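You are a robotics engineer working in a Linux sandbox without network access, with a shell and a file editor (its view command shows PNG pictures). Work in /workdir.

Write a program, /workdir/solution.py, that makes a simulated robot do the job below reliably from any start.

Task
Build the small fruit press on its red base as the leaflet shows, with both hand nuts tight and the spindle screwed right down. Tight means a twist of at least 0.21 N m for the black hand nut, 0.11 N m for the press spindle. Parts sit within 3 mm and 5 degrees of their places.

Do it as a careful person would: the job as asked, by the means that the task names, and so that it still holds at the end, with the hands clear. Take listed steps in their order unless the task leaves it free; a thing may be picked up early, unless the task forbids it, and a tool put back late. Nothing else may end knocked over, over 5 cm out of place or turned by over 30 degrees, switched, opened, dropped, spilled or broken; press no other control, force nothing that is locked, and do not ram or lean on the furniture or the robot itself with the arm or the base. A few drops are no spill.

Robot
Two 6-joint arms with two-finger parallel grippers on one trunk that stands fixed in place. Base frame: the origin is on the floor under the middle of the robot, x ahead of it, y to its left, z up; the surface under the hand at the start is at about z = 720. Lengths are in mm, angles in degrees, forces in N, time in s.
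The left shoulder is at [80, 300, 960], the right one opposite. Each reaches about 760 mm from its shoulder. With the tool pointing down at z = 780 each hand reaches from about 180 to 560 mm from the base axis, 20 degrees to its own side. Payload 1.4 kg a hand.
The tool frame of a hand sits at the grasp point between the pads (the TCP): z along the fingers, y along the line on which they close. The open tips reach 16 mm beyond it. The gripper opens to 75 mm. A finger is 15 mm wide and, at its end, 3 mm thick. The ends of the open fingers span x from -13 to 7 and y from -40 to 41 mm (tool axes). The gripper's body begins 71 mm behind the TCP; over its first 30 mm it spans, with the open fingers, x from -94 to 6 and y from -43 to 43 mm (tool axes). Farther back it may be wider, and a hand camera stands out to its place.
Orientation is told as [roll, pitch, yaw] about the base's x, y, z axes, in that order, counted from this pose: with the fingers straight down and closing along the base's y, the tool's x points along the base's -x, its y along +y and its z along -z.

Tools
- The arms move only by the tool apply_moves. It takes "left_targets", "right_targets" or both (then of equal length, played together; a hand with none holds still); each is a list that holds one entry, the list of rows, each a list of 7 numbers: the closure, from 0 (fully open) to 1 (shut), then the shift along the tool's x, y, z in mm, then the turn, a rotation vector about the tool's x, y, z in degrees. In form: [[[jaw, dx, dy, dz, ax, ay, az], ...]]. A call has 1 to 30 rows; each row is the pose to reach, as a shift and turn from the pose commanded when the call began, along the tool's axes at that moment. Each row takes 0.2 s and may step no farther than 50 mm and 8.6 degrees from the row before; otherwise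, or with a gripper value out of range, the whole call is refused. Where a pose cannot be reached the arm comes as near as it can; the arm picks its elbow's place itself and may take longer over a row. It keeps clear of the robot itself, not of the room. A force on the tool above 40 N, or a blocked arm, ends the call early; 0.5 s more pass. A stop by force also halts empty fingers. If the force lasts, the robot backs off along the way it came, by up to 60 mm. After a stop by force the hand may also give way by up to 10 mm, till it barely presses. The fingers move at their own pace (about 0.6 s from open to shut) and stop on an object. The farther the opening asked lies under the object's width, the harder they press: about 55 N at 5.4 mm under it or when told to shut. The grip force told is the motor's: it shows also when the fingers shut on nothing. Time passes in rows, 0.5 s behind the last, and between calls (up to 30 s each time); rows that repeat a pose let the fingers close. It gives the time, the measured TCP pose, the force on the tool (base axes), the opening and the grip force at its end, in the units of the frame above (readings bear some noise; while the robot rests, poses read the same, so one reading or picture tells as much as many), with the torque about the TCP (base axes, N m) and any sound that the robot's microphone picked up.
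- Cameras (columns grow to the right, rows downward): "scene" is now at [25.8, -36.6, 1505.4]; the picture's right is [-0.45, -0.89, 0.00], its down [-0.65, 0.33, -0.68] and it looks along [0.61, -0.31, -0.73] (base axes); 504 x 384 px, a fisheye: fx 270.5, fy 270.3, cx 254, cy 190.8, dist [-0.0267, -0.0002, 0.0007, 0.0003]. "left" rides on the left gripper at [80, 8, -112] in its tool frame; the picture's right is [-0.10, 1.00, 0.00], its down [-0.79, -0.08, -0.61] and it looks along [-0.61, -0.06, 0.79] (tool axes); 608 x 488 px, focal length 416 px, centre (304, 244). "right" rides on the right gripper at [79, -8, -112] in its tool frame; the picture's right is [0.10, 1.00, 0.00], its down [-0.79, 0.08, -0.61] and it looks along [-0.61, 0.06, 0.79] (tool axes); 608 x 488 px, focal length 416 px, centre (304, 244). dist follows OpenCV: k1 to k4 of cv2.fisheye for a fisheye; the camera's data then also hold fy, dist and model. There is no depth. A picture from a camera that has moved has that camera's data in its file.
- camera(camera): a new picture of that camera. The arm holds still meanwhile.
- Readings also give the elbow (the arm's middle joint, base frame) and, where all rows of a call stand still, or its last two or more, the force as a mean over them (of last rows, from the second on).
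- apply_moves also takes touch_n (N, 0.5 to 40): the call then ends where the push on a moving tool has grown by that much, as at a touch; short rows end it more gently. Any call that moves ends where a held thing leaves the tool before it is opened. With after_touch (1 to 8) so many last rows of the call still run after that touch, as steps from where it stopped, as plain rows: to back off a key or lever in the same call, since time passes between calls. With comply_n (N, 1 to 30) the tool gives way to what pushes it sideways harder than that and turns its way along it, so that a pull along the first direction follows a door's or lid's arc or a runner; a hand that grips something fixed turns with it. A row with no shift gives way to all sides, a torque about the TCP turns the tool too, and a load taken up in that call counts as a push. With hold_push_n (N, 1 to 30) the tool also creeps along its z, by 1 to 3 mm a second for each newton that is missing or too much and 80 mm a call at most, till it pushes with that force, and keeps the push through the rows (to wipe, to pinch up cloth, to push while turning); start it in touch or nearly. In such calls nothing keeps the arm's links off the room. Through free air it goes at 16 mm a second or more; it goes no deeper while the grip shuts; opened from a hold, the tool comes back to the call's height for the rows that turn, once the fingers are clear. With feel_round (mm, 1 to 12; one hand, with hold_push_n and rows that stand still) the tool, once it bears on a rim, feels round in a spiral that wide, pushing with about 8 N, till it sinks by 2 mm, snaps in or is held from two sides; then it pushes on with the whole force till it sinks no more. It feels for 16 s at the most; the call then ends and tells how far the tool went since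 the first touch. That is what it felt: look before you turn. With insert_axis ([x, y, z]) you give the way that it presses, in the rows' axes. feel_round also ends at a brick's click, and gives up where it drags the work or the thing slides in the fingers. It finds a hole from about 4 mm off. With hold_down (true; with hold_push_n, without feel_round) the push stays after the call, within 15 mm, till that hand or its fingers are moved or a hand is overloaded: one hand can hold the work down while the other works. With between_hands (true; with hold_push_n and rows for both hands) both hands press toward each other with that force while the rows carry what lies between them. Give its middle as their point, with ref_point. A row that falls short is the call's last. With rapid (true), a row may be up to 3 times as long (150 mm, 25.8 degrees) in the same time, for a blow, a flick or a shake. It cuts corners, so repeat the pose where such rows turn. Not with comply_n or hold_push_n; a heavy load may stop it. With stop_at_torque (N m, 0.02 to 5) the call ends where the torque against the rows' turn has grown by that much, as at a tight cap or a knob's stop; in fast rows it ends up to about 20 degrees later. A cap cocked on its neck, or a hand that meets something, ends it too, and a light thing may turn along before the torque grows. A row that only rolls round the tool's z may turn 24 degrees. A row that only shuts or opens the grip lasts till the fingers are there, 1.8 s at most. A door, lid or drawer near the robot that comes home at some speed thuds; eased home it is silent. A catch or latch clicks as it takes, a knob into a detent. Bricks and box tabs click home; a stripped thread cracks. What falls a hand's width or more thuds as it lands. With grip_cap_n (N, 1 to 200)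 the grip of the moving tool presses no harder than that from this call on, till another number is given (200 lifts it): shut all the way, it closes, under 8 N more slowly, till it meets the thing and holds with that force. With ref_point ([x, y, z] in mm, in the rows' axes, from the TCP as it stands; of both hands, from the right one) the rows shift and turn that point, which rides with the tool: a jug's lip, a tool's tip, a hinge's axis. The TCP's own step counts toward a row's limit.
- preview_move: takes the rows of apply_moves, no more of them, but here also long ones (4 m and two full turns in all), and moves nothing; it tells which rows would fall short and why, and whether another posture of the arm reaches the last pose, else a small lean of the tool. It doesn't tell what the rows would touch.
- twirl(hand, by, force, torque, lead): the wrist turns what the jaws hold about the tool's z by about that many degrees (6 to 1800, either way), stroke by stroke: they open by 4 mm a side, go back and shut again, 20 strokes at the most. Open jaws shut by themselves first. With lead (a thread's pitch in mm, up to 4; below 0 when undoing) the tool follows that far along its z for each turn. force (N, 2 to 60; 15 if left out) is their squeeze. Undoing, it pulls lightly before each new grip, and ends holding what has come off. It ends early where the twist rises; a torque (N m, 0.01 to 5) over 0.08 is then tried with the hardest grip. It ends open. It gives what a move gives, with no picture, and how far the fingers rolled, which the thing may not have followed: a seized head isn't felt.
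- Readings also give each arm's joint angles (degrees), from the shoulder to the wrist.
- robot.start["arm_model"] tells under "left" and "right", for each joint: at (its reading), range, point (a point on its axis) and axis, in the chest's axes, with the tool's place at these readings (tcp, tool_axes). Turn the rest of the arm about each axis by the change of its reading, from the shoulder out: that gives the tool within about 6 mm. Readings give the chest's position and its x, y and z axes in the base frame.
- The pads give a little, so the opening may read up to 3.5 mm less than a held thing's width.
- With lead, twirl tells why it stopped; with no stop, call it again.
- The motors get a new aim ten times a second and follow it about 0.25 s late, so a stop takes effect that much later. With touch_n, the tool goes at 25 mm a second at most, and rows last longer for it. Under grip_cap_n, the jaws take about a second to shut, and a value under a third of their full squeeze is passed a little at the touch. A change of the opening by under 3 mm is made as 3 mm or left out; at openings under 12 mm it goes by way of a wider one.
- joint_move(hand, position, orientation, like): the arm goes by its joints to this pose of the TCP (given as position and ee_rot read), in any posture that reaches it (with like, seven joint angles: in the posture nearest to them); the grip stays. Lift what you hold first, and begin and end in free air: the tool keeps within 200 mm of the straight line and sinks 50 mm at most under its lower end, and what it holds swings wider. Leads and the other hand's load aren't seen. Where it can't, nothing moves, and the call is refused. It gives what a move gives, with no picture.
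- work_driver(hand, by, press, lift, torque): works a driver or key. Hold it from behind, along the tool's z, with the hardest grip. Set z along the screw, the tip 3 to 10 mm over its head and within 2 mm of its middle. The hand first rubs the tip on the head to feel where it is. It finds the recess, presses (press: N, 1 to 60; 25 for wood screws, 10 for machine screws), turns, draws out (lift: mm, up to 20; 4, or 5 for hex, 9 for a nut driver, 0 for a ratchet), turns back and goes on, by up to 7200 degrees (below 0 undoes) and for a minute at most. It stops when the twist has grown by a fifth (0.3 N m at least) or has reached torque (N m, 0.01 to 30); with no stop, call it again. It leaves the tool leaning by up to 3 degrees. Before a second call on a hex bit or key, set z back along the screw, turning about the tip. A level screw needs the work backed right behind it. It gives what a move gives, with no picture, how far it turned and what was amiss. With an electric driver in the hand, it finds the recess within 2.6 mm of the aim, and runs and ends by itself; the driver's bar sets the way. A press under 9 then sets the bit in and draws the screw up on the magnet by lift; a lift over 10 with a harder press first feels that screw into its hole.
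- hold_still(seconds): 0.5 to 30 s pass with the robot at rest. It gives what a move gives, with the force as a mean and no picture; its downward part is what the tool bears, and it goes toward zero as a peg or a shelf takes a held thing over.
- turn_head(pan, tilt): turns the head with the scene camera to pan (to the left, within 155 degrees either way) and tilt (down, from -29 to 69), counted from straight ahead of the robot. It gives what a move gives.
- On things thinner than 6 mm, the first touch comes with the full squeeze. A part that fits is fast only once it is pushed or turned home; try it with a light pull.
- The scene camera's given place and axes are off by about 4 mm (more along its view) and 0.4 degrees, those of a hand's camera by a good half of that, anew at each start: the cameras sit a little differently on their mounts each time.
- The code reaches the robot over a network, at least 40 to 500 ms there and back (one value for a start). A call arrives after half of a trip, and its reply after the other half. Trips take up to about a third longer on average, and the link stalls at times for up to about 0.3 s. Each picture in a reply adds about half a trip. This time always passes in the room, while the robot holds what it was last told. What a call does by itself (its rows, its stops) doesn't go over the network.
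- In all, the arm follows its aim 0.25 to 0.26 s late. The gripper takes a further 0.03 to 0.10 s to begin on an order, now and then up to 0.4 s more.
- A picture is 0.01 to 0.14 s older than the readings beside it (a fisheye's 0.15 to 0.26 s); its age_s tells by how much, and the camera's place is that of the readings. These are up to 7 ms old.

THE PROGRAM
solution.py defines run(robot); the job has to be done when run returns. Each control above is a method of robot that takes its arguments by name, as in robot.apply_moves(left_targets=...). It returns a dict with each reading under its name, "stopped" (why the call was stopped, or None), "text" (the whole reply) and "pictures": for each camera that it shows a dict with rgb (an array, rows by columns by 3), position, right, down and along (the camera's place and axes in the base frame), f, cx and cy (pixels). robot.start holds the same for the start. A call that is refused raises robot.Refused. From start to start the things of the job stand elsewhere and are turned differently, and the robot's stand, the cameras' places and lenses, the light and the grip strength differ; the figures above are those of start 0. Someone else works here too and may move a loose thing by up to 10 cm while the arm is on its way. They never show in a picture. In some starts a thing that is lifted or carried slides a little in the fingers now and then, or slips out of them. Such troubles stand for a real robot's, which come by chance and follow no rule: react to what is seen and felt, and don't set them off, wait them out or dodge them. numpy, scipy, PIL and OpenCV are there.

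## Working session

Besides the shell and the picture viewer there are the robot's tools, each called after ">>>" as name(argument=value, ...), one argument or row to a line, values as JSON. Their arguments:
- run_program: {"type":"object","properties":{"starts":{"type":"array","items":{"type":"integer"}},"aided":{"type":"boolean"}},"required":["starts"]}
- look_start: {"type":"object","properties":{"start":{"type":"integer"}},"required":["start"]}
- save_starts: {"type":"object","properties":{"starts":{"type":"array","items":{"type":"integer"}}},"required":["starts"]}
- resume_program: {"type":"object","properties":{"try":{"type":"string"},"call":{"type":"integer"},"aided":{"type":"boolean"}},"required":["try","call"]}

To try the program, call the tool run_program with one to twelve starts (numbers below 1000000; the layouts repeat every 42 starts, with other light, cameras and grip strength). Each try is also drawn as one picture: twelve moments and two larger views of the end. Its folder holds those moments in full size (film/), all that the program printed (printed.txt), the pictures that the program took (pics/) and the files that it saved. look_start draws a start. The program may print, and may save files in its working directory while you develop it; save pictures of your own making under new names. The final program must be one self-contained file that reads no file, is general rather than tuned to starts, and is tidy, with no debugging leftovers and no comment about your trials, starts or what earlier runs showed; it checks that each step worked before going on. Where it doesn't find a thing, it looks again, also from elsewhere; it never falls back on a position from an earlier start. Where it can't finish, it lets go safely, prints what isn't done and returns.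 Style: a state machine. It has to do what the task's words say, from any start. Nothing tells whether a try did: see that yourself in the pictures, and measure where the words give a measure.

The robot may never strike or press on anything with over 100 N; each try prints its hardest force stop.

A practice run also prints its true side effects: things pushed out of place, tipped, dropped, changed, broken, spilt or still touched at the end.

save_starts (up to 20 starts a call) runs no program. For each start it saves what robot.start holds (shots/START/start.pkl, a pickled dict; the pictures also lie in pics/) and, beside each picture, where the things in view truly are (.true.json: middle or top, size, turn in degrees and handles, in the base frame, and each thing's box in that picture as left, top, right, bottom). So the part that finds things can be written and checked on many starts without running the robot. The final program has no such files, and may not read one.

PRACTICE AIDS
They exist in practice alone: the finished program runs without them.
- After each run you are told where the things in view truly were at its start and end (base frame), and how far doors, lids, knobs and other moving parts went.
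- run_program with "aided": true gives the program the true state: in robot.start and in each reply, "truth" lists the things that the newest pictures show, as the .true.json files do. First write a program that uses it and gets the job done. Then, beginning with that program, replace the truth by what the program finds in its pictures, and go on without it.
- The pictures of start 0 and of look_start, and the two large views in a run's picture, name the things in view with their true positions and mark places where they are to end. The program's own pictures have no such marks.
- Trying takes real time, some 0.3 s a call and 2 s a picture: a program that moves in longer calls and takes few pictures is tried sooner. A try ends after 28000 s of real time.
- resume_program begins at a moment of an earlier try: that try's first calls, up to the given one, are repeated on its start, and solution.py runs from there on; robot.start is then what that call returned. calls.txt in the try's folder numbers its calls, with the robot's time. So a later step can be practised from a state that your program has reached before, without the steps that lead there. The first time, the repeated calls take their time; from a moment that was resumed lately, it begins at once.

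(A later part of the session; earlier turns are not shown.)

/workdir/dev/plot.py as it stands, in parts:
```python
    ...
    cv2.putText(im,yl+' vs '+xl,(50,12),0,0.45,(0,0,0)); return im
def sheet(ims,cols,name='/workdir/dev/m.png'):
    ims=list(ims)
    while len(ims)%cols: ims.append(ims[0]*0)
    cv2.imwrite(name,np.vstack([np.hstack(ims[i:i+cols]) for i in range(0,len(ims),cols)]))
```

>>> run_program(
  starts=[4,5,6,7,8,9,10,11,12,13,14,15],
  aided=true,
)

```text
start 4: the program ran to its end; ended at 79 s after 47 calls; force stops 0; side effects: none; picture: runs/030_start4/film.png
truly, at the start (base frame, mm): brass thrust cap middle [366.0, 210.0, 733.0], turned -91.0 degrees; oak stave middle [417.0, 110.0, 778.0], turned 0.0 degrees; oak stave middle [460.0, 110.0, 778.0], turned 0.0 degrees; iron hoop middle [402.0, -366.0, 730.0], turned -87.0 degrees; oak stave middle [503.0, 110.0, 778.0], turned 0.0 degrees; oak stave middle [546.0, 111.0, 778.0], turned 0.0 degrees; wooden plunger middle [574.0, -331.0, 789.0], turned -78.0 degrees; oak stave middle [440.0, -226.0, 778.0], turned 0.0 degrees; oak stave middle [483.0, -226.0, 778.0], turned 0.0 degrees; oak stave middle [589.0, 111.0, 778.0], turned 0.0 degrees; oak stave middle [526.0, -226.0, 778.0], turned 0.0 degrees; oak stave middle [569.0, -225.0, 778.0], turned 0.0 degrees; oak stave middle [397.0, -226.0, 778.0], turned 0.0 degrees; red crossbar middle [306.0, -11.0, 729.0], turned -87.0 degrees; black hand nut middle [426.0, 197.0, 736.0], turned -91.0 degrees; black hand nut middle [484.0, 220.0, 736.0], turned -91.0 degrees
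truly, at the end (base frame, mm): brass thrust cap middle [366.0, 210.0, 733.0], turned -91.0 degrees; oak stave middle [417.0, 110.0, 778.0], turned 0.0 degrees; oak stave middle [460.0, 110.0, 778.0], turned 0.0 degrees; iron hoop middle [402.0, -366.0, 730.0], turned -87.0 degrees; oak stave middle [503.0, 110.0, 778.0], turned 0.0 degrees; oak stave middle [546.0, 111.0, 778.0], turned 0.0 degrees; wooden plunger middle [574.0, -331.0, 789.0], turned -78.0 degrees; oak stave middle [440.0, -226.0, 778.0], turned 0.0 degrees; oak stave middle [483.0, -226.0, 778.0], turned 0.0 degrees; oak stave middle [589.0, 111.0, 778.0], turned 0.0 degrees; oak stave middle [526.0, -226.0, 778.0], turned 0.0 degrees; oak stave middle [569.0, -225.0, 778.0], turned 0.0 degrees; oak stave middle [397.0, -226.0, 778.0], turned 0.0 degrees; red crossbar middle [306.0, -11.0, 729.0], turned -87.0 degrees; black hand nut middle [426.0, 197.0, 736.0], turned -91.0 degrees; black hand nut middle [484.0, 220.0, 736.0], turned -91.0 degrees
left 17 setbacks 7

start 5: the program ran to its end; ended at 650 s after 319 calls; force stops 0; side effects: berry stave1 is still touched; picture: runs/030_start5/film.png
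truly, at the start (base frame, mm): brass thrust cap middle [367.0, 209.0, 733.0], turned -87.0 degrees; oak stave middle [369.0, 112.0, 778.0], turned 3.0 degrees; oak stave middle [412.0, 114.0, 778.0], turned 3.0 degrees; iron hoop middle [379.0, -373.0, 730.0], turned -88.0 degrees; oak stave middle [455.0, 116.0, 778.0], turned 3.0 degrees; oak stave middle [498.0, 119.0, 778.0], turned 3.0 degrees; wooden plunger middle [590.0, -357.0, 789.0], turned -102.0 degrees; oak stave middle [450.0, -231.0, 778.0], turned 3.0 degrees; oak stave middle [493.0, -229.0, 778.0], turned 3.0 degrees; oak stave middle [540.0, 121.0, 778.0], turned 3.0 degrees; oak stave middle [536.0, -226.0, 778.0], turned 3.0 degrees; oak stave middle [579.0, -224.0, 778.0], turned 3.0 degrees; oak stave middle [407.0, -234.0, 778.0], turned 3.0 degrees; red crossbar middle [316.0, -67.0, 729.0], turned -98.0 degrees; black hand nut middle [427.0, 201.0, 736.0], turned -87.0 degrees; black hand nut middle [484.0, 228.0, 736.0], turned -87.0 degrees
truly, at the end (base frame, mm): brass thrust cap middle [367.0, 209.0, 733.0], turned -87.0 degrees; oak stave middle [429.0, -12.0, 895.0], turned -36.0 degrees; oak stave middle [526.0, -21.0, 796.0], turned 36.0 degrees; iron hoop middle [379.0, -373.0, 730.0], turned -88.0 degrees; oak stave middle [455.0, 4.0, 796.0], turned 108.0 degrees; oak stave middle [498.0, 119.0, 778.0], turned 3.0 degrees; wooden plunger middle [590.0, -357.0, 789.0], turned -102.0 degrees; oak stave middle [455.0, -119.0, 796.0], turned 72.0 degrees; oak stave middle [527.0, -95.0, 796.0], turned -36.0 degrees; oak stave middle [411.0, -58.0, 796.0], turned 0.0 degrees; oak stave middle [495.0, 3.0, 796.0], turned 72.0 degrees; oak stave middle [539.0, -58.0, 796.0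], turned 0.0 degrees; oak stave middle [495.0, -119.0, 796.0], turned -72.0 degrees; red crossbar middle [316.0, -67.0, 729.0], turned -98.0 degrees; black hand nut middle [427.0, 201.0, 736.0], turned -87.0 degrees; black hand nut middle [484.0, 228.0, 736.0], turned -87.0 degrees
left 9 setbacks 7

start 6: the program ran to its end; ended at 967 s after 547 calls; force stops 0; side effects: berry nut1 is still touched; picture: runs/030_start6/film.png
truly, at the start (base frame, mm): brass thrust cap middle [387.0, 215.0, 733.0], turned -81.0 degrees; oak stave middle [412.0, 120.0, 778.0], turned -1.0 degrees; oak stave middle [455.0, 119.0, 778.0], turned -1.0 degrees; iron hoop middle [354.0, -385.0, 730.0], turned -90.0 degrees; oak stave middle [498.0, 119.0, 778.0], turned -1.0 degrees; oak stave middle [541.0, 118.0, 778.0], turned -1.0 degrees; wooden plunger middle [578.0, -359.0, 789.0], turned -92.0 degrees; oak stave middle [453.0, -236.0, 778.0], turned -6.0 degrees; oak stave middle [496.0, -240.0, 778.0], turned -6.0 degrees; oak stave middle [584.0, 118.0, 778.0], turned -1.0 degrees; oak stave middle [538.0, -244.0, 778.0], turned -6.0 degrees; oak stave middle [581.0, -248.0, 778.0], turned -6.0 degrees; oak stave middle [410.0, -232.0, 778.0], turned -6.0 degrees; red crossbar middle [318.0, -43.0, 729.0], turned -89.0 degrees; black hand nut middle [449.0, 212.0, 736.0], turned -81.0 degrees; black hand nut middle [502.0, 245.0, 736.0], turned -81.0 degrees
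truly, at the end (base frame, mm): oak stave middle [424.0, -96.0, 796.0], turned 36.0 degrees; iron hoop middle [477.0, -57.0, 838.0], turned 2.0 degrees; oak stave middle [423.0, -20.0, 796.0], turned -36.0 degrees; wooden plunger middle [476.0, -59.0, 815.0], turned -48.0 degrees; oak stave middle [411.0, -58.0, 796.0], turned 1.0 degrees; oak stave middle [494.0, -119.0, 796.0], turned -72.0 degrees; oak stave middle [527.0, -95.0, 796.0], turned -36.0 degrees; red crossbar middle [475.0, -57.0, 904.0], turned -90.0 degrees; black hand nut middle [482.0, 44.0, 952.0], turned -31.0 degrees; black hand nut middle [475.0, 47.0, 931.0], turned -168.0 degrees; press spindle middle [574.0, 244.0, 763.0], turned -81.0 degrees; stave rack middle [496.0, 119.0, 733.0], turned -91.0 degrees; spindle stand middle [490.0, 231.0, 735.0], turned -81.0 degrees; stem thermometer middle [398.0, -614.0, 762.0], turned -90.0 degrees; yellow heater middle [388.0, -532.0, 742.0], turned -90.0 degrees; fruit press leaflet middle [792.0, -21.0, 853.0], turned -88.0 degrees
left 3 setbacks 7

start 7: the program ran to its end; ended at 1205 s after 662 calls; force stops 0; side effects: none; picture: runs/030_start7/film.png
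truly, at the start (base frame, mm): brass thrust cap middle [334.0, 250.0, 733.0], turned -100.0 degrees; oak stave middle [359.0, 121.0, 778.0], turned 1.0 degrees; oak stave middle [402.0, 122.0, 778.0], turned 1.0 degrees; iron hoop middle [408.0, -373.0, 730.0], turned -88.0 degrees; oak stave middle [445.0, 123.0, 778.0], turned 1.0 degrees; oak stave middle [488.0, 123.0, 778.0], turned 1.0 degrees; wooden plunger middle [615.0, -364.0, 789.0], turned -64.0 degrees; oak stave middle [386.0, -243.0, 778.0], turned -4.0 degrees; oak stave middle [429.0, -246.0, 778.0], turned -4.0 degrees; oak stave middle [531.0, 124.0, 778.0], turned 1.0 degrees; oak stave middle [472.0, -248.0, 778.0], turned -4.0 degrees; oak stave middle [515.0, -251.0, 778.0], turned -4.0 degrees; oak stave middle [343.0, -240.0, 778.0], turned -4.0 degrees; red crossbar middle [329.0, -54.0, 729.0], turned -89.0 degrees; black hand nut middle [391.0, 227.0, 736.0], turned -100.0 degrees; black hand nut middle [452.0, 240.0, 736.0], turned -100.0 degrees
truly, at the end (base frame, mm): oak stave middle [423.0, -20.0, 796.0], turned -36.0 degrees; oak stave middle [527.0, -95.0, 796.0], turned -36.0 degrees; iron hoop middle [477.0, -57.0, 838.0], turned 0.0 degrees; oak stave middle [423.0, -96.0, 796.0], turned 36.0 degrees; wooden plunger middle [478.0, -57.0, 815.0], turned -24.0 degrees; oak stave middle [526.0, -21.0, 796.0], turned 36.0 degrees; oak stave middle [411.0, -58.0, 796.0], turned 1.0 degrees; oak stave middle [495.0, -119.0, 796.0], turned -72.0 degrees; red crossbar middle [474.0, -57.0, 904.0], turned -90.0 degrees; black hand nut middle [475.0, -163.0, 931.0], turned 141.0 degrees; black hand nut middle [475.0, 47.0, 923.0], turned -86.0 degrees; press spindle middle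 [520.0, 216.0, 763.0], turned -100.0 degrees; stave rack middle [428.0, -246.0, 733.0], turned -94.0 degrees; fruit press leaflet middle [710.0, 9.0, 853.0], turned -88.0 degrees; stave rack middle [443.0, 123.0, 733.0], turned -89.0 degrees; spindle stand middle [436.0, 231.0, 735.0], turned -100.0 degrees
left 2 setbacks 7

start 8: the program ran to its end; ended at 1143 s after 569 calls; force stops 0; side effects: none; picture: runs/030_start8/film.png
truly, at the start (base frame, mm): brass thrust cap middle [330.0, 208.0, 733.0], turned -90.0 degrees; oak stave middle [380.0, 118.0, 778.0], turned -1.0 degrees; oak stave middle [423.0, 117.0, 778.0], turned -1.0 degrees; iron hoop middle [413.0, -363.0, 730.0], turned -92.0 degrees; oak stave middle [466.0, 116.0, 778.0], turned -1.0 degrees; oak stave middle [509.0, 115.0, 778.0], turned -1.0 degrees; wooden plunger middle [597.0, -364.0, 789.0], turned -95.0 degrees; oak stave middle [442.0, -231.0, 778.0], turned 3.0 degrees; oak stave middle [485.0, -229.0, 778.0], turned 3.0 degrees; oak stave middle [552.0, 114.0, 778.0], turned -1.0 degrees; oak stave middle [528.0, -227.0, 778.0], turned 3.0 degrees; oak stave middle [571.0, -225.0, 778.0], turned 3.0 degrees; oak stave middle [399.0, -233.0, 778.0], turned 3.0 degrees; red crossbar middle [332.0, -109.0, 729.0], turned -89.0 degrees; black hand nut middle [390.0, 196.0, 736.0], turned -90.0 degrees; black hand nut middle [448.0, 221.0, 736.0], turned -90.0 degrees
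truly, at the end (base frame, mm): oak stave middle [423.0, -20.0, 796.0], turned -36.0 degrees; oak stave middle [527.0, -95.0, 796.0], turned -36.0 degrees; iron hoop middle [477.0, -59.0, 838.0], turned -9.0 degrees; oak stave middle [423.0, -96.0, 796.0], turned 36.0 degrees; wooden plunger middle [475.0, -59.0, 815.0], turned -48.0 degrees; oak stave middle [495.0, 3.0, 796.0], turned 72.0 degrees; oak stave middle [412.0, -58.0, 796.0], turned 0.0 degrees; oak stave middle [527.0, -21.0, 796.0], turned 36.0 degrees; oak stave middle [495.0, -119.0, 796.0], turned -72.0 degrees; red crossbar middle [475.0, -57.0, 904.0], turned -90.0 degrees; black hand nut middle [475.0, -163.0, 931.0], turned 154.0 degrees; black hand nut middle [475.0, 47.0, 923.0], turned -55.0 degrees; press spindle middle [519.0, 209.0, 763.0], turned -90.0 degrees; stave rack middle [485.0, -229.0, 733.0], turned -87.0 degrees; fruit press leaflet middle [753.0, -58.0, 853.0], turned -96.0 degrees; stave rack middle [465.0, 116.0, 733.0], turned -91.0 degrees
left 2 setbacks 7

start 9: the program ran to its end; ended at 1260 s after 639 calls; force stops 0; side effects: none; picture: runs/030_start9/film.png
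truly, at the start (base frame, mm): brass thrust cap middle [372.0, 214.0, 733.0], turned -90.0 degrees; oak stave middle [366.0, 123.0, 778.0], turned 0.0 degrees; oak stave middle [409.0, 123.0, 778.0], turned 0.0 degrees; iron hoop middle [373.0, -399.0, 730.0], turned -91.0 degrees; oak stave middle [452.0, 122.0, 778.0], turned 0.0 degrees; oak stave middle [495.0, 122.0, 778.0], turned 0.0 degrees; wooden plunger middle [582.0, -363.0, 789.0], turned -76.0 degrees; oak stave middle [432.0, -235.0, 778.0], turned -4.0 degrees; oak stave middle [475.0, -238.0, 778.0], turned -4.0 degrees; oak stave middle [538.0, 122.0, 778.0], turned 0.0 degrees; oak stave middle [518.0, -242.0, 778.0], turned -4.0 degrees; oak stave middle [561.0, -245.0, 778.0], turned -4.0 degrees; oak stave middle [389.0, -232.0, 778.0], turned -4.0 degrees; red crossbar middle [309.0, -98.0, 729.0], turned -91.0 degrees; black hand nut middle [432.0, 202.0, 736.0], turned -90.0 degrees; black hand nut middle [490.0, 226.0, 736.0], turned -90.0 degrees
truly, at the end (base frame, mm): oak stave middle [423.0, -20.0, 796.0], turned -36.0 degrees; oak stave middle [527.0, -95.0, 796.0], turned -36.0 degrees; iron hoop middle [477.0, -57.0, 838.0], turned 4.0 degrees; oak stave middle [423.0, -96.0, 796.0], turned 36.0 degrees; wooden plunger middle [477.0, -57.0, 815.0], turned -36.0 degrees; oak stave middle [527.0, -21.0, 796.0], turned 36.0 degrees; oak stave middle [411.0, -58.0, 796.0], turned 1.0 degrees; oak stave middle [495.0, 3.0, 796.0], turned 72.0 degrees; oak stave middle [495.0, -119.0, 796.0], turned -72.0 degrees; red crossbar middle [475.0, -57.0, 904.0], turned -90.0 degrees; black hand nut middle [475.0, -163.0, 931.0], turned 149.0 degrees; black hand nut middle [475.0, 47.0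, 923.0], turned -60.0 degrees; press spindle middle [561.0, 213.0, 763.0], turned -90.0 degrees; stave rack middle [475.0, -238.0, 733.0], turned -94.0 degrees; fruit press leaflet middle [763.0, -41.0, 853.0], turned -101.0 degrees; stave rack middle [451.0, 122.0, 733.0], turned -90.0 degrees
left 2 setbacks 7

start 10: the program ran to its end; ended at 749 s after 416 calls; force stops 1, the hardest at 40 N; side effects: none; picture: runs/030_start10/film.png
truly, at the start (base frame, mm): brass thrust cap middle [334.0, 216.0, 733.0], turned -80.0 degrees; oak stave middle [390.0, 112.0, 778.0], turned -1.0 degrees; oak stave middle [433.0, 112.0, 778.0], turned -1.0 degrees; iron hoop middle [366.0, -391.0, 730.0], turned -86.0 degrees; oak stave middle [476.0, 111.0, 778.0], turned -1.0 degrees; oak stave middle [519.0, 111.0, 778.0], turned -1.0 degrees; wooden plunger middle [564.0, -387.0, 789.0], turned -82.0 degrees; oak stave middle [415.0, -250.0, 778.0], turned 0.0 degrees; oak stave middle [458.0, -250.0, 778.0], turned 0.0 degrees; oak stave middle [562.0, 110.0, 778.0], turned -1.0 degrees; oak stave middle [501.0, -250.0, 778.0], turned 0.0 degrees; oak stave middle [544.0, -250.0, 778.0], turned 0.0 degrees; oak stave middle [372.0, -251.0, 778.0], turned 0.0 degrees; red crossbar middle [318.0, 21.0, 729.0], turned -86.0 degrees; black hand nut middle [395.0, 215.0, 736.0], turned -80.0 degrees; black hand nut middle [448.0, 248.0, 736.0], turned -80.0 degrees
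truly, at the end (base frame, mm): oak stave middle [423.0, -96.0, 796.0], turned 36.0 degrees; oak stave middle [495.0, -119.0, 796.0], turned -72.0 degrees; iron hoop middle [476.0, -57.0, 838.0], turned 1.0 degrees; oak stave middle [423.0, -21.0, 796.0], turned -36.0 degrees; wooden plunger middle [476.0, -58.0, 815.0], turned -36.0 degrees; oak stave middle [526.0, -96.0, 796.0], turned -36.0 degrees; oak stave middle [411.0, -58.0, 796.0], turned 0.0 degrees; oak stave middle [526.0, -21.0, 796.0], turned 36.0 degrees; red crossbar middle [476.0, -59.0, 904.0], turned -90.0 degrees; black hand nut middle [395.0, 215.0, 736.0], turned -80.0 degrees; black hand nut middle [475.0, 47.0, 931.0], turned -167.0 degrees; press spindle middle [520.0, 249.0, 763.0], turned -80.0 degrees; stave rack middle [475.0, 111.0, 733.0], turned -91.0 degrees; spindle stand middle [437.0, 234.0, 735.0], turned -80.0 degrees; stem thermometer middle [398.0, -614.0, 762.0], turned -90.0 degrees; yellow heater middle [388.0, -532.0, 742.0], turned -90.0 degrees
left 3 setbacks 7

start 11: the program ran to its end; ended at 1093 s after 630 calls; force stops 0; side effects: none; picture: runs/030_start11/film.png
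truly, at the start (base frame, mm): brass thrust cap middle [435.0, 240.0, 733.0], turned -92.0 degrees; oak stave middle [423.0, 111.0, 778.0], turned 4.0 degrees; oak stave middle [466.0, 114.0, 778.0], turned 4.0 degrees; iron hoop middle [391.0, -383.0, 730.0], turned -93.0 degrees; oak stave middle [509.0, 116.0, 778.0], turned 4.0 degrees; oak stave middle [552.0, 119.0, 778.0], turned 4.0 degrees; wooden plunger middle [542.0, -409.0, 789.0], turned -87.0 degrees; oak stave middle [387.0, -232.0, 778.0], turned -7.0 degrees; oak stave middle [430.0, -237.0, 778.0], turned -7.0 degrees; oak stave middle [595.0, 122.0, 778.0], turned 4.0 degrees; oak stave middle [472.0, -243.0, 778.0], turned -7.0 degrees; oak stave middle [515.0, -248.0, 778.0], turned -7.0 degrees; oak stave middle [344.0, -226.0, 778.0], turned -7.0 degrees; red crossbar middle [325.0, 3.0, 729.0], turned -91.0 degrees; black hand nut middle [494.0, 225.0, 736.0], turned -92.0 degrees; black hand nut middle [553.0, 247.0, 736.0], turned -92.0 degrees
truly, at the end (base frame, mm): oak stave middle [527.0, -21.0, 796.0], turned 36.0 degrees; iron hoop middle [477.0, -56.0, 838.0], turned -10.0 degrees; oak stave middle [424.0, -96.0, 796.0], turned 36.0 degrees; oak stave middle [411.0, -58.0, 796.0], turned 1.0 degrees; wooden plunger middle [478.0, -57.0, 815.0], turned -36.0 degrees; oak stave middle [526.0, -96.0, 796.0], turned -36.0 degrees; oak stave middle [495.0, -119.0, 796.0], turned -72.0 degrees; oak stave middle [423.0, -20.0, 796.0], turned -36.0 degrees; red crossbar middle [475.0, -57.0, 904.0], turned -90.0 degrees; black hand nut middle [475.0, 47.0, 931.0], turned 180.0 degrees; black hand nut middle [553.0, 247.0, 736.0], turned -92.0 degrees; press spindle middle [624.0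, 232.0, 763.0], turned -92.0 degrees; stave rack middle [508.0, 116.0, 733.0], turned -87.0 degrees; spindle stand middle [539.0, 235.0, 735.0], turned -92.0 degrees; stem thermometer middle [398.0, -614.0, 762.0], turned -90.0 degrees; yellow heater middle [388.0, -532.0, 742.0], turned -90.0 degrees
left 3 setbacks 7

start 12: the program ran to its end; ended at 1808 s after 902 calls; force stops 0; side effects: none; picture: runs/030_start12/film.png
truly, at the start (base frame, mm): brass thrust cap middle [367.0, 210.0, 733.0], turned -79.0 degrees; oak stave middle [381.0, 108.0, 778.0], turned 1.0 degrees; oak stave middle [424.0, 109.0, 778.0], turned 1.0 degrees; iron hoop middle [375.0, -381.0, 730.0], turned -98.0 degrees; oak stave middle [467.0, 110.0, 778.0], turned 1.0 degrees; oak stave middle [510.0, 110.0, 778.0], turned 1.0 degrees; wooden plunger middle [632.0, -374.0, 789.0], turned -72.0 degrees; oak stave middle [448.0, -243.0, 778.0], turned -4.0 degrees; oak stave middle [491.0, -246.0, 778.0], turned -4.0 degrees; oak stave middle [553.0, 111.0, 778.0], turned 1.0 degrees; oak stave middle [534.0, -249.0, 778.0], turned -4.0 degrees; oak stave middle [577.0, -252.0, 778.0], turned -4.0 degrees; oak stave middle [406.0, -241.0, 778.0], turned -4.0 degrees; red crossbar middle [336.0, -60.0, 729.0], turned -96.0 degrees; black hand nut middle [428.0, 209.0, 736.0], turned -79.0 degrees; black hand nut middle [480.0, 244.0, 736.0], turned -79.0 degrees
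truly, at the end (base frame, mm): oak stave middle [424.0, -20.0, 796.0], turned -36.0 degrees; oak stave middle [526.0, -96.0, 796.0], turned -36.0 degrees; iron hoop middle [477.0, -58.0, 838.0], turned -11.0 degrees; oak stave middle [423.0, -96.0, 796.0], turned 36.0 degrees; oak stave middle [456.0, 3.0, 796.0], turned 107.0 degrees; wooden plunger middle [477.0, -57.0, 815.0], turned -24.0 degrees; oak stave middle [455.0, -119.0, 796.0], turned 72.0 degrees; oak stave middle [527.0, -21.0, 796.0], turned 36.0 degrees; oak stave middle [411.0, -58.0, 796.0], turned 1.0 degrees; oak stave middle [494.0, 3.0, 796.0], turned 72.0 degrees; oak stave middle [539.0, -58.0, 796.0], turned 0.0 degrees; oak stave middle [494.0, -119.0, 796.0], turned -72.0 degrees; red crossbar middle [474.0, -57.0, 904.0], turned -90.0 degrees; black hand nut middle [475.0, -163.0, 929.0], turned -22.0 degrees; black hand nut middle [475.0, 47.0, 923.0], turned -41.0 degrees; press spindle middle [553.0, 246.0, 763.0], turned -79.0 degrees
left 2 setbacks 7

start 13: the program ran to its end; ended at 620 s after 347 calls; force stops 0; side effects: berry hoop is still touched; picture: runs/030_start13/film.png
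truly, at the start (base frame, mm): brass thrust cap middle [368.0, 221.0, 733.0], turned -92.0 degrees; oak stave middle [389.0, 125.0, 778.0], turned -5.0 degrees; oak stave middle [432.0, 121.0, 778.0], turned -5.0 degrees; iron hoop middle [424.0, -367.0, 730.0], turned -98.0 degrees; oak stave middle [474.0, 118.0, 778.0], turned -5.0 degrees; oak stave middle [517.0, 114.0, 778.0], turned -5.0 degrees; wooden plunger middle [623.0, -369.0, 789.0], turned -69.0 degrees; oak stave middle [464.0, -228.0, 778.0], turned 0.0 degrees; oak stave middle [507.0, -228.0, 778.0], turned 0.0 degrees; oak stave middle [560.0, 110.0, 778.0], turned -5.0 degrees; oak stave middle [550.0, -228.0, 778.0], turned 0.0 degrees; oak stave middle [593.0, -227.0, 778.0], turned 0.0 degrees; oak stave middle [421.0, -229.0, 778.0], turned 0.0 degrees; red crossbar middle [310.0, 15.0, 729.0], turned -96.0 degrees; black hand nut middle [427.0, 207.0, 736.0], turned -92.0 degrees; black hand nut middle [486.0, 229.0, 736.0], turned -92.0 degrees
truly, at the end (base frame, mm): brass thrust cap middle [368.0, 221.0, 733.0], turned -92.0 degrees; oak stave middle [423.0, -20.0, 796.0], turned -36.0 degrees; oak stave middle [423.0, -96.0, 796.0], turned 36.0 degrees; iron hoop middle [473.0, -53.0, 880.0], turned -46.0 degrees; oak stave middle [495.0, -119.0, 796.0], turned -72.0 degrees; oak stave middle [455.0, 2.0, 796.0], turned 108.0 degrees; wooden plunger middle [623.0, -369.0, 789.0], turned -69.0 degrees; oak stave middle [526.0, -96.0, 796.0], turned -36.0 degrees; oak stave middle [456.0, -119.0, 796.0], turned 72.0 degrees; oak stave middle [411.0, -59.0, 796.0], turned 0.0 degrees; oak stave middle [527.0, -21.0, 796.0], turned 36.0 degrees; oak stave middle [495.0, 3.0,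 796.0], turned 72.0 degrees; oak stave middle [539.0, -59.0, 796.0], turned 0.0 degrees; red crossbar middle [310.0, 15.0, 729.0], turned -96.0 degrees; black hand nut middle [427.0, 207.0, 736.0], turned -92.0 degrees; black hand nut middle [486.0, 229.0, 736.0], turned -92.0 degrees
left 7 setbacks 7

start 14: the program ran to its end; ended at 825 s after 453 calls; force stops 0; side effects: berry ram is still touched; picture: runs/030_start14/film.png
truly, at the start (base frame, mm): brass thrust cap middle [477.0, 225.0, 733.0], turned -90.0 degrees; oak stave middle [360.0, 137.0, 778.0], turned -7.0 degrees; oak stave middle [403.0, 132.0, 778.0], turned -7.0 degrees; iron hoop middle [377.0, -370.0, 730.0], turned -93.0 degrees; oak stave middle [446.0, 126.0, 778.0], turned -7.0 degrees; oak stave middle [488.0, 121.0, 778.0], turned -7.0 degrees; wooden plunger middle [586.0, -376.0, 789.0], turned -75.0 degrees; oak stave middle [494.0, -246.0, 778.0], turned -1.0 degrees; oak stave middle [537.0, -247.0, 778.0], turned -1.0 degrees; oak stave middle [531.0, 115.0, 778.0], turned -7.0 degrees; oak stave middle [580.0, -248.0, 778.0], turned -1.0 degrees; oak stave middle [623.0, -249.0, 778.0], turned -1.0 degrees; oak stave middle [451.0, -246.0, 778.0], turned -1.0 degrees; red crossbar middle [323.0, -82.0, 729.0], turned -94.0 degrees; black hand nut middle [537.0, 213.0, 736.0], turned -90.0 degrees; black hand nut middle [595.0, 237.0, 736.0], turned -90.0 degrees
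truly, at the end (base frame, mm): brass thrust cap middle [477.0, 225.0, 733.0], turned -90.0 degrees; oak stave middle [423.0, -21.0, 796.0], turned -35.0 degrees; oak stave middle [455.0, 3.0, 796.0], turned -72.0 degrees; iron hoop middle [476.0, -58.0, 838.0], turned -45.0 degrees; oak stave middle [423.0, -96.0, 796.0], turned 36.0 degrees; oak stave middle [411.0, -59.0, 796.0], turned 0.0 degrees; wooden plunger middle [482.0, -47.0, 847.0], turned -40.0 degrees; oak stave middle [455.0, -119.0, 796.0], turned 72.0 degrees; oak stave middle [527.0, -95.0, 796.0], turned -36.0 degrees; oak stave middle [469.0, -75.0, 765.0], turned 108.0 degrees; oak stave middle [539.0, -58.0, 796.0], turned 0.0 degrees; oak stave middle [527.0, -20.0, 796.0], turned 36.0 degrees; oak stave middle [495.0, 3.0, 796.0], turned 72.0 degrees; red crossbar middle [323.0, -82.0, 729.0], turned -94.0 degrees; black hand nut middle [537.0, 213.0, 736.0], turned -90.0 degrees; black hand nut middle [595.0, 237.0, 736.0], turned -90.0 degrees
left 6 setbacks 7

start 15: the program ran to its end; ended at 720 s after 435 calls; force stops 0; side effects: berry pad is still touched; picture: runs/030_start15/film.png
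truly, at the start (base frame, mm): brass thrust cap middle [457.0, 253.0, 733.0], turned -91.0 degrees; oak stave middle [393.0, 145.0, 778.0], turned -4.0 degrees; oak stave middle [436.0, 142.0, 778.0], turned -4.0 degrees; iron hoop middle [431.0, -365.0, 730.0], turned -92.0 degrees; oak stave middle [479.0, 139.0, 778.0], turned -4.0 degrees; oak stave middle [522.0, 136.0, 778.0], turned -4.0 degrees; oak stave middle [408.0, -227.0, 778.0], turned -4.0 degrees; oak stave middle [451.0, -231.0, 778.0], turned -4.0 degrees; oak stave middle [565.0, 134.0, 778.0], turned -4.0 degrees; oak stave middle [494.0, -234.0, 778.0], turned -4.0 degrees; oak stave middle [537.0, -237.0, 778.0], turned -4.0 degrees; oak stave middle [365.0, -224.0, 778.0], turned -4.0 degrees; red crossbar middle [302.0, 25.0, 729.0], turned -90.0 degrees; black hand nut middle [517.0, 241.0, 736.0], turned -91.0 degrees; black hand nut middle [575.0, 264.0, 736.0], turned -91.0 degrees; press spindle middle [646.0, 251.0, 763.0], turned -91.0 degrees
truly, at the end (base frame, mm): brass thrust cap middle [476.0, -60.0, 907.0], turned -119.0 degrees; oak stave middle [424.0, -96.0, 796.0], turned 36.0 degrees; iron hoop middle [479.0, -57.0, 838.0], turned -10.0 degrees; oak stave middle [412.0, -58.0, 796.0], turned 0.0 degrees; oak stave middle [495.0, -119.0, 796.0], turned -72.0 degrees; wooden plunger middle [477.0, -56.0, 815.0], turned -48.0 degrees; oak stave middle [495.0, 3.0, 796.0], turned 72.0 degrees; oak stave middle [526.0, -21.0, 796.0], turned 36.0 degrees; oak stave middle [424.0, -21.0, 796.0], turned -36.0 degrees; oak stave middle [539.0, -58.0, 796.0], turned 0.0 degrees; oak stave middle [526.0, -96.0, 796.0], turned -36.0 degrees; oak stave middle [456.0, -119.0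, 796.0], turned 72.0 degrees; red crossbar middle [302.0, 25.0, 729.0], turned -90.0 degrees; stave rack middle [451.0, -231.0, 733.0], turned -94.0 degrees; stave rack middle [479.0, 139.0, 733.0], turned -94.0 degrees; fruit press leaflet middle [735.0, -57.0, 853.0], turned -91.0 degrees
left 5 setbacks 7
```

```bash
cd /workdir
for s in 4 5 6 7 8 9 10 11 12 13 14 15; do echo "== $s $(tail -1 runs/030_start$s/log.txt) slid $(grep -c SLID runs/030_start$s/log.txt)"; grep -E "TROUBLE|STOP|TEXT" runs/030_start$s/log.txt | cut -d' ' -f2- | cut -c1-140 | uniq -c | head -6; done
```

```text
== 4 92 END 17 7 slid 0
      1   TEXT 27 left hand out of reach, approached as far as the arm can: row 8 (row 8: joint 4 at its end (1 is at the shoulder); short by 4.0 mm
      1 STOP None ['left hand out of reach, approached as far as the arm can: row 8 (row 8: joint 4 at its end (1 is at the shoulder); short by 4.0 
      1 TROUBLE the left arm was stopped: out of reach
      1   TEXT 31 left hand out of reach, approached as far as the arm can: row 9 (row 9: joint 4 at its end (1 is at the shoulder); short by 9.0 mm
      1 STOP None ['left hand out of reach, approached as far as the arm can: row 9 (row 9: joint 4 at its end (1 is at the shoulder); short by 9.0 
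      1 TROUBLE the left arm was stopped: out of reach
== 5 867 END 9 7 slid 2
      1 TROUBLE the stave does not go in
      6 TROUBLE row 1 steps farther than a row can; nothing moved
== 6 1311 END 3 7 slid 2
      1 TROUBLE the crossbar does not go on
      1 TROUBLE the left arm can't reach there
      1   TEXT 543 stops so far: 1
      1   TEXT 543 stopped in row 8 (left hand): the arm was blocked; the commanded pose is now the measured one
      1 STOP stopped in row 8 (left hand): the arm was blocked; the commanded pose is now the measured one []
      1 TROUBLE the left arm was stopped: stopped in row 8 (left hand): the arm was blocked; the commanded pose is now the measured one
== 7 1595 END 2 7 slid 2
      4 TROUBLE the nut is not on its thread
      1   TEXT 555 stopped in row 15 (left hand): the torque grew by the amount asked; the commanded pose is now the measured one
      1 STOP stopped in row 15 (left hand): the torque grew by the amount asked; the commanded pose is now the measured one []
      3 TROUBLE the right arm can't reach there
== 8 1475 END 2 7 slid 1
      4 TROUBLE the nut is not on its thread
      1   TEXT 532 stopped in row 16 (left hand): the torque grew by the amount asked; the commanded pose is now the measured one
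      1 STOP stopped in row 16 (left hand): the torque grew by the amount asked; the commanded pose is now the measured one []
      3 TROUBLE the right arm can't reach there
== 9 1598 END 2 7 slid 2
      6 TROUBLE the nut is not on its thread
      1   TEXT 602 stopped in row 4 (left hand): the torque grew by the amount asked; the commanded pose is now the measured one
      1 STOP stopped in row 4 (left hand): the torque grew by the amount asked; the commanded pose is now the measured one []
      1 TROUBLE the right arm can't reach there
== 10 1005 END 3 7 slid 0
      1   TEXT 389 stops so far: 1, the hardest at 40 N
      1   TEXT 389 stopped in row 5 (left hand): the force on the tool passed its limit at 40 N (the readings are from after the stop); the commande
      1 STOP stopped in row 5 (left hand): the force on the tool passed its limit at 40 N (the readings are from after the stop); the commanded pose
      1 TROUBLE the left arm was stopped: stopped in row 5 (left hand): the force on the tool passed its limit at 40 N (the readings are from after 
      1   TEXT 390 stops so far: 1, the hardest at 40 N
      1   TEXT 392 stops so far: 1, the hardest at 40 N
== 11 1471 END 3 7 slid 4
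      2 TROUBLE the stave does not go in
      5 TROUBLE the left arm can't reach there
== 12 2396 END 2 7 slid 1
      5 TROUBLE the stave does not go in
      1   TEXT 826 stopped in row 15 (left hand): the torque grew by the amount asked; the commanded pose is now the measured one
      1 STOP stopped in row 15 (left hand): the torque grew by the amount asked; the commanded pose is now the measured one []
      2 TROUBLE the nut is not on its thread
== 13 840 END 7 7 slid 2
      7 TROUBLE the right arm can't reach there
== 14 1111 END 6 7 slid 1
      1   TEXT 341 stopped in row 4 (right hand): the held thing left the tool; the commanded pose is now the measured one
      1 STOP stopped in row 4 (right hand): the held thing left the tool; the commanded pose is now the measured one []
      1 TROUBLE the right arm was stopped: stopped in row 4 (right hand): the held thing left the tool; the commanded pose is now the measured one
      1   TEXT 448 stops so far: 1
      1   TEXT 448 stopped in row 8 (right hand): the arm was blocked; the commanded pose is now the measured one
      1 STOP stopped in row 8 (right hand): the arm was blocked; the commanded pose is now the measured one []
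== 15 992 END 5 7 slid 3
      7 TROUBLE the plunger is not where it was
```

```bash
cd /workdir; cat > dev/tb.sh <<'E'
#!/bin/bash
# tb.sh run start before [nth] [after]
f=/workdir/runs/$1_start$2/log.txt
awk '/-> f/{printf " %s",$2; next}{printf "\n%s",$0}' $f | grep -v -E "STATE|CHECKPOINT|TEXT" | sed -E 's/ +/ /g; s/\[ /[/g' > /tmp/l.txt
n=$(grep -n TROUBLE /tmp/l.txt | sed -n ${4:-1}p | cut -d: -f1)
sed -n "$((n-$3>0?n-$3:1)),$((n+${5:-0}))p" /tmp/l.txt | cut -c1-190
E
chmod +x dev/tb.sh; echo 5; dev/tb.sh 030 5 62 | awk 'NR<14 || /rock/ || NR>58'; echo 13;  dev/tb.sh 030 13 14; echo 14; dev/tb.sh 030 14 18 1 4; echo 15; dev/tb.sh 030 15 10
```

```text
5
659 fit stave [0.38 -1.69 -0.24 0.16 -0.05 0.39] [91] [0.95] f044
660 grasp err [0.05 -0.55 -0.24 -0.01 0.07 0.01]
662 opening 11.2
665 lifted [366.61 108.92 868.17] 11.2 [0.3 1.2 -0.7]
665 route 2 7.82 [29.47 25.3 ]
671 HELD [0.97 1.09 -0.96] 0 est 0.41 op 11.2
671 load stave [0.26 -0.02 -0.69 -0.05 1.1 0.07] [67] [0.8] wide [0.66 -0.09 -1.24 -0.11 1.58 -0. ] [73] [0.86] op 11.2 f045
672 base right [-0.24 0.43 -0.78 -0.01 -0.03 0.03] [54] [0.89]
672 hover 125.3 [1.16 -3.64 123.55 -1.48 -0.02 0.03]
679 HELD [1.54 2.34 -1.18] 1 est 0.02 op 11.2
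680 load stave [0.45 -0.03 -1.04 0.13 0.99 -0.04] [47] [0.87] wide [1.06 -0.1 -1.81 0.13 1.42 -0.14] [58] [0.95] op 11.2
680 SLID f046
680 base right [0.28 0.01 0.37 -0. -0.17 -0.04] [105] [0.95]
689 rock 0 [-0.02 2.23 23.36 0.77 -0.22 -0.21] [-1.3 -0.9 6.4]
702 rock 1 [-0.1 1.25 23. 0.77 -0.26 -0.21] [-4.9 -3.9 5.4]
714 rock 2 [0.77 0.24 23.9 0.59 -0.39 -0.21] [1.9 1.6 6.9]
726 rock 3 [0.04 1.47 23.14 0.9 -0.25 -0.19] [-3.4 -2.6 5.2]
740 rock 4 [-0.18 2.41 23.6 0.74 -0.31 -0.33] [1.9 0.9 5.6]
752 rock 5 [-0.51 1.93 22.9 0.88 -0.07 0.05] [-4.7 -4.7 5.7]
767 rock 6 [0.95 2.04 23.75 0.63 -0.17 -0.09] [0.4 0. 6.1]
781 rock 7 [-0.18 2.16 22.99 1.13 -0.27 0.11] [-3.7 -2.9 5.5]
794 rock 8 [-0.34 1.86 24.08 0.71 -0.12 -0.16] [4. 1.6 6.1]
807 rock 9 [-1.01 1.75 23.17 0.74 -0.01 -0.14] [-5.5 -2.8 5.7]
820 rock 10 [-0.89 0.43 23.2 0.62 -0.19 -0.28] [-4.7 -4.1 4.7]
827 start [0.99 1.71 27.64 2.83 0.18 -0.07]
833 rock 11 [0.2 1.28 23.04 0.63 0.12 0.13] [-6.3 -5.5 5. ]
837 HELD [2.58 3.68 -2.67] 1 est 0.08 op 11.2
838 load stave [0.38 -0.02 -0.61 0.14 0.35 -0.09] [54] [0.92] wide [0.66 -0.05 -0.98 0.14 0.44 -0.13] [54] [0.92] op 11.2 f058
838 TROUBLE the stave does not go in
13
787 MOVE hoop right 15.21 16 15 [424. -367. 720.] [475. -59. 830.8] 0.0
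787 route 6 2.71 [4.85 45. ]
794 route 3 1.55 [45. 45.]
797 fit hoop [0.1 -3.2 1.62 -0.27 -0.06 -0. ] [96] [0.9] f058
800 fit hoop [0.85 -0.35 -0.38 0.07 -0.02 0. ] [72] [0.87] f059
801 grasp err [0.45 0.03 -0.3 0.05 -0.09 -0.2 ]
803 opening 14.5
806 lifted [434.06 -301.89 772.39] 14.5 [-0.7 -0.3 -3.2]
808 route 19 6.07 [24.06 24.91]
819 HELD [0.25 2.43 -8.8 ] 4 est 1.7 op 14.2
820 load hoop [0.46 0.01 0.63 0.08 -1.37 -0. ] [23] [0.32] wide [1.31 -0.29 12.05 -0.12 -2.59 0.07] [31] [0.44] op 14.2
820 SLID f060
820 base right [1.03 -0. -0.28 0.26 0.16 -0.04] [58] [0.87]
820 hover 96.0 [-0.28 6.19 75.61 1.27 -1.02 0.25]
823 TROUBLE the right arm can't reach there
14
814 base left [-0.46 0.25 0.34 0.02 0.09 -0.09] [55] [0.67]
814 hover 35.3 [3.41 2.02 33.23 0.33 0.02 -0.19]
817 start [0.41 -3.25 29.69 -2.89 0.12 -0.07]
822 rock 0 [-0.19 -1.41 8.29 -0.31 0.06 0.06] [4.7 -3.9 -1. ]
825 pressed [0.16 -2.03 -2.01 -0.31 -0.03 0.05] [-2.5 2.7 4.2]
829 base left [-1.78 0.17 0.29 0.04 0.02 0.03] [65] [0.75]
829 fit stave [-0.02 -0.63 0.97 0.44 0.19 0.26] [54] [0.93] f061
829 CHECK stave [-0.02 -0.63 0.97 0.44 0.19 0.26] [54] [0.93]
830 MOVE hoop right 15.22 16 15 [377. -370. 720.] [475. -59. 830.8] 0.0
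830 route 6 3.08 [6.33 45. ]
836 route 3 4.25 [45. 45.]
840 fit hoop [-0.94 -3.53 2.02 -0.23 -0.16 -0.01] [95] [0.9] f062
842 fit hoop [0.55 0.34 -0.28 0.03 0.04 0. ] [76] [0.9] f063
846 grasp err [-0.01 0.29 0.29 -0.47 0.03 -0.15]
848 opening 14.6
851 lifted [378.83 -301.94 772.54] 14.6 [0.8 -0.1 -4.9]
852 route 19 6.19 [24.11 24.91]
856 STOP stopped in row 4 (right hand): the held thing left the tool; the commanded pose is now the measured one []
856 TROUBLE the right arm was stopped: stopped in row 4 (right hand): the held thing left the tool; the commanded pose is now the measured one
857 had hoop 0.0 [385.86 -302.21 871.84]
858 HELD [-1.51 12.14 -123.68] 0 est 8.94 op 0.0
858 base right [0.07 -0.95 1.63 0. 0.05 0.03] [91] [0.91]
861 route 1 2.7 [45. 45.]
15
753 hover 26 [-2.55 -0.13 27.88 -0.12 1.49 -0. ]
759 peck [0. 0.] [0. 0.] [-1.72 -1.83 7.23 -0.25 -0.07 -0.46] [1.2 0.9 -0.5]
763 pressed [-2.78 -2.79 2.43 -0.63 0.04 -0.55] [1. 1.2 5.4]
768 base right [0.16 0.04 0.68 -0.05 0.05 -0.22] [99] [0.8]
768 fit hoop [0.78 -2.31 -0.51 -0.06 -0.01 -0. ] [78] [0.96] f058
768 CHECK hoop [0.78 -2.31 -0.51 -0.06 -0.01 -0. ] [78] [0.96]
769 MOVE plunger right 2.11 28 25 [612. -360. 720.] [475. -59. 745.8] 0.0
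771 route 4 1.12 [45. 45.]
774 fit plunger [0.21 -3.54 1.03 -0.14 0.04 -0. ] [86] [0.93] f059
776 fit plunger [0.4 -1.9 -0.05 0.02 0.11 0. ] [24] [0.21] f060
776 TROUBLE the plunger is not where it was
```

```bash
cd /workdir; cat > dev/fs.py <<'E'
import sys,cv2,glob,numpy as np
# fs.py cols scale run_start:n,n,n ...   (n = fNNN overlay; pN = pics/N)
cols,sc=int(sys.argv[1]),float(sys.argv[2]); ims=[]
for a in sys.argv[3:]:
    r,ns=a.split(':'); run,st=r.split('_'); d=f'/workdir/runs/{run}_start{st}'
    for n in ns.split(','):
        f=glob.glob(f'{d}/pics/{int(n[1:]):03d}_*.png' if n[0]=='p' else f'{d}/f{int(n):03d}_*')[0]; im=cv2.imread(f)
        if n[0]=='p' and 'scene' not in f: im=im[::-1,::-1]
        im=cv2.resize(im,(int(1216*sc),int(976*sc)),interpolation=cv2.INTER_AREA); cv2.putText(im,st+' '+f.split('/')[-1],(4,14),0,0.5,(0,255,255),1); ims.append(im)
while len(ims)%cols: ims.append(ims[0]*0)
cv2.imwrite('/workdir/dev/m.png',np.vstack([np.hstack(ims[i:i+cols]) for i in range(0,len(ims),cols)]))
E
python3 dev/fs.py 3 0.45 030_5:46,58 030_13:60 030_15:59,60 030_14:63
```

```text
(no output)
```

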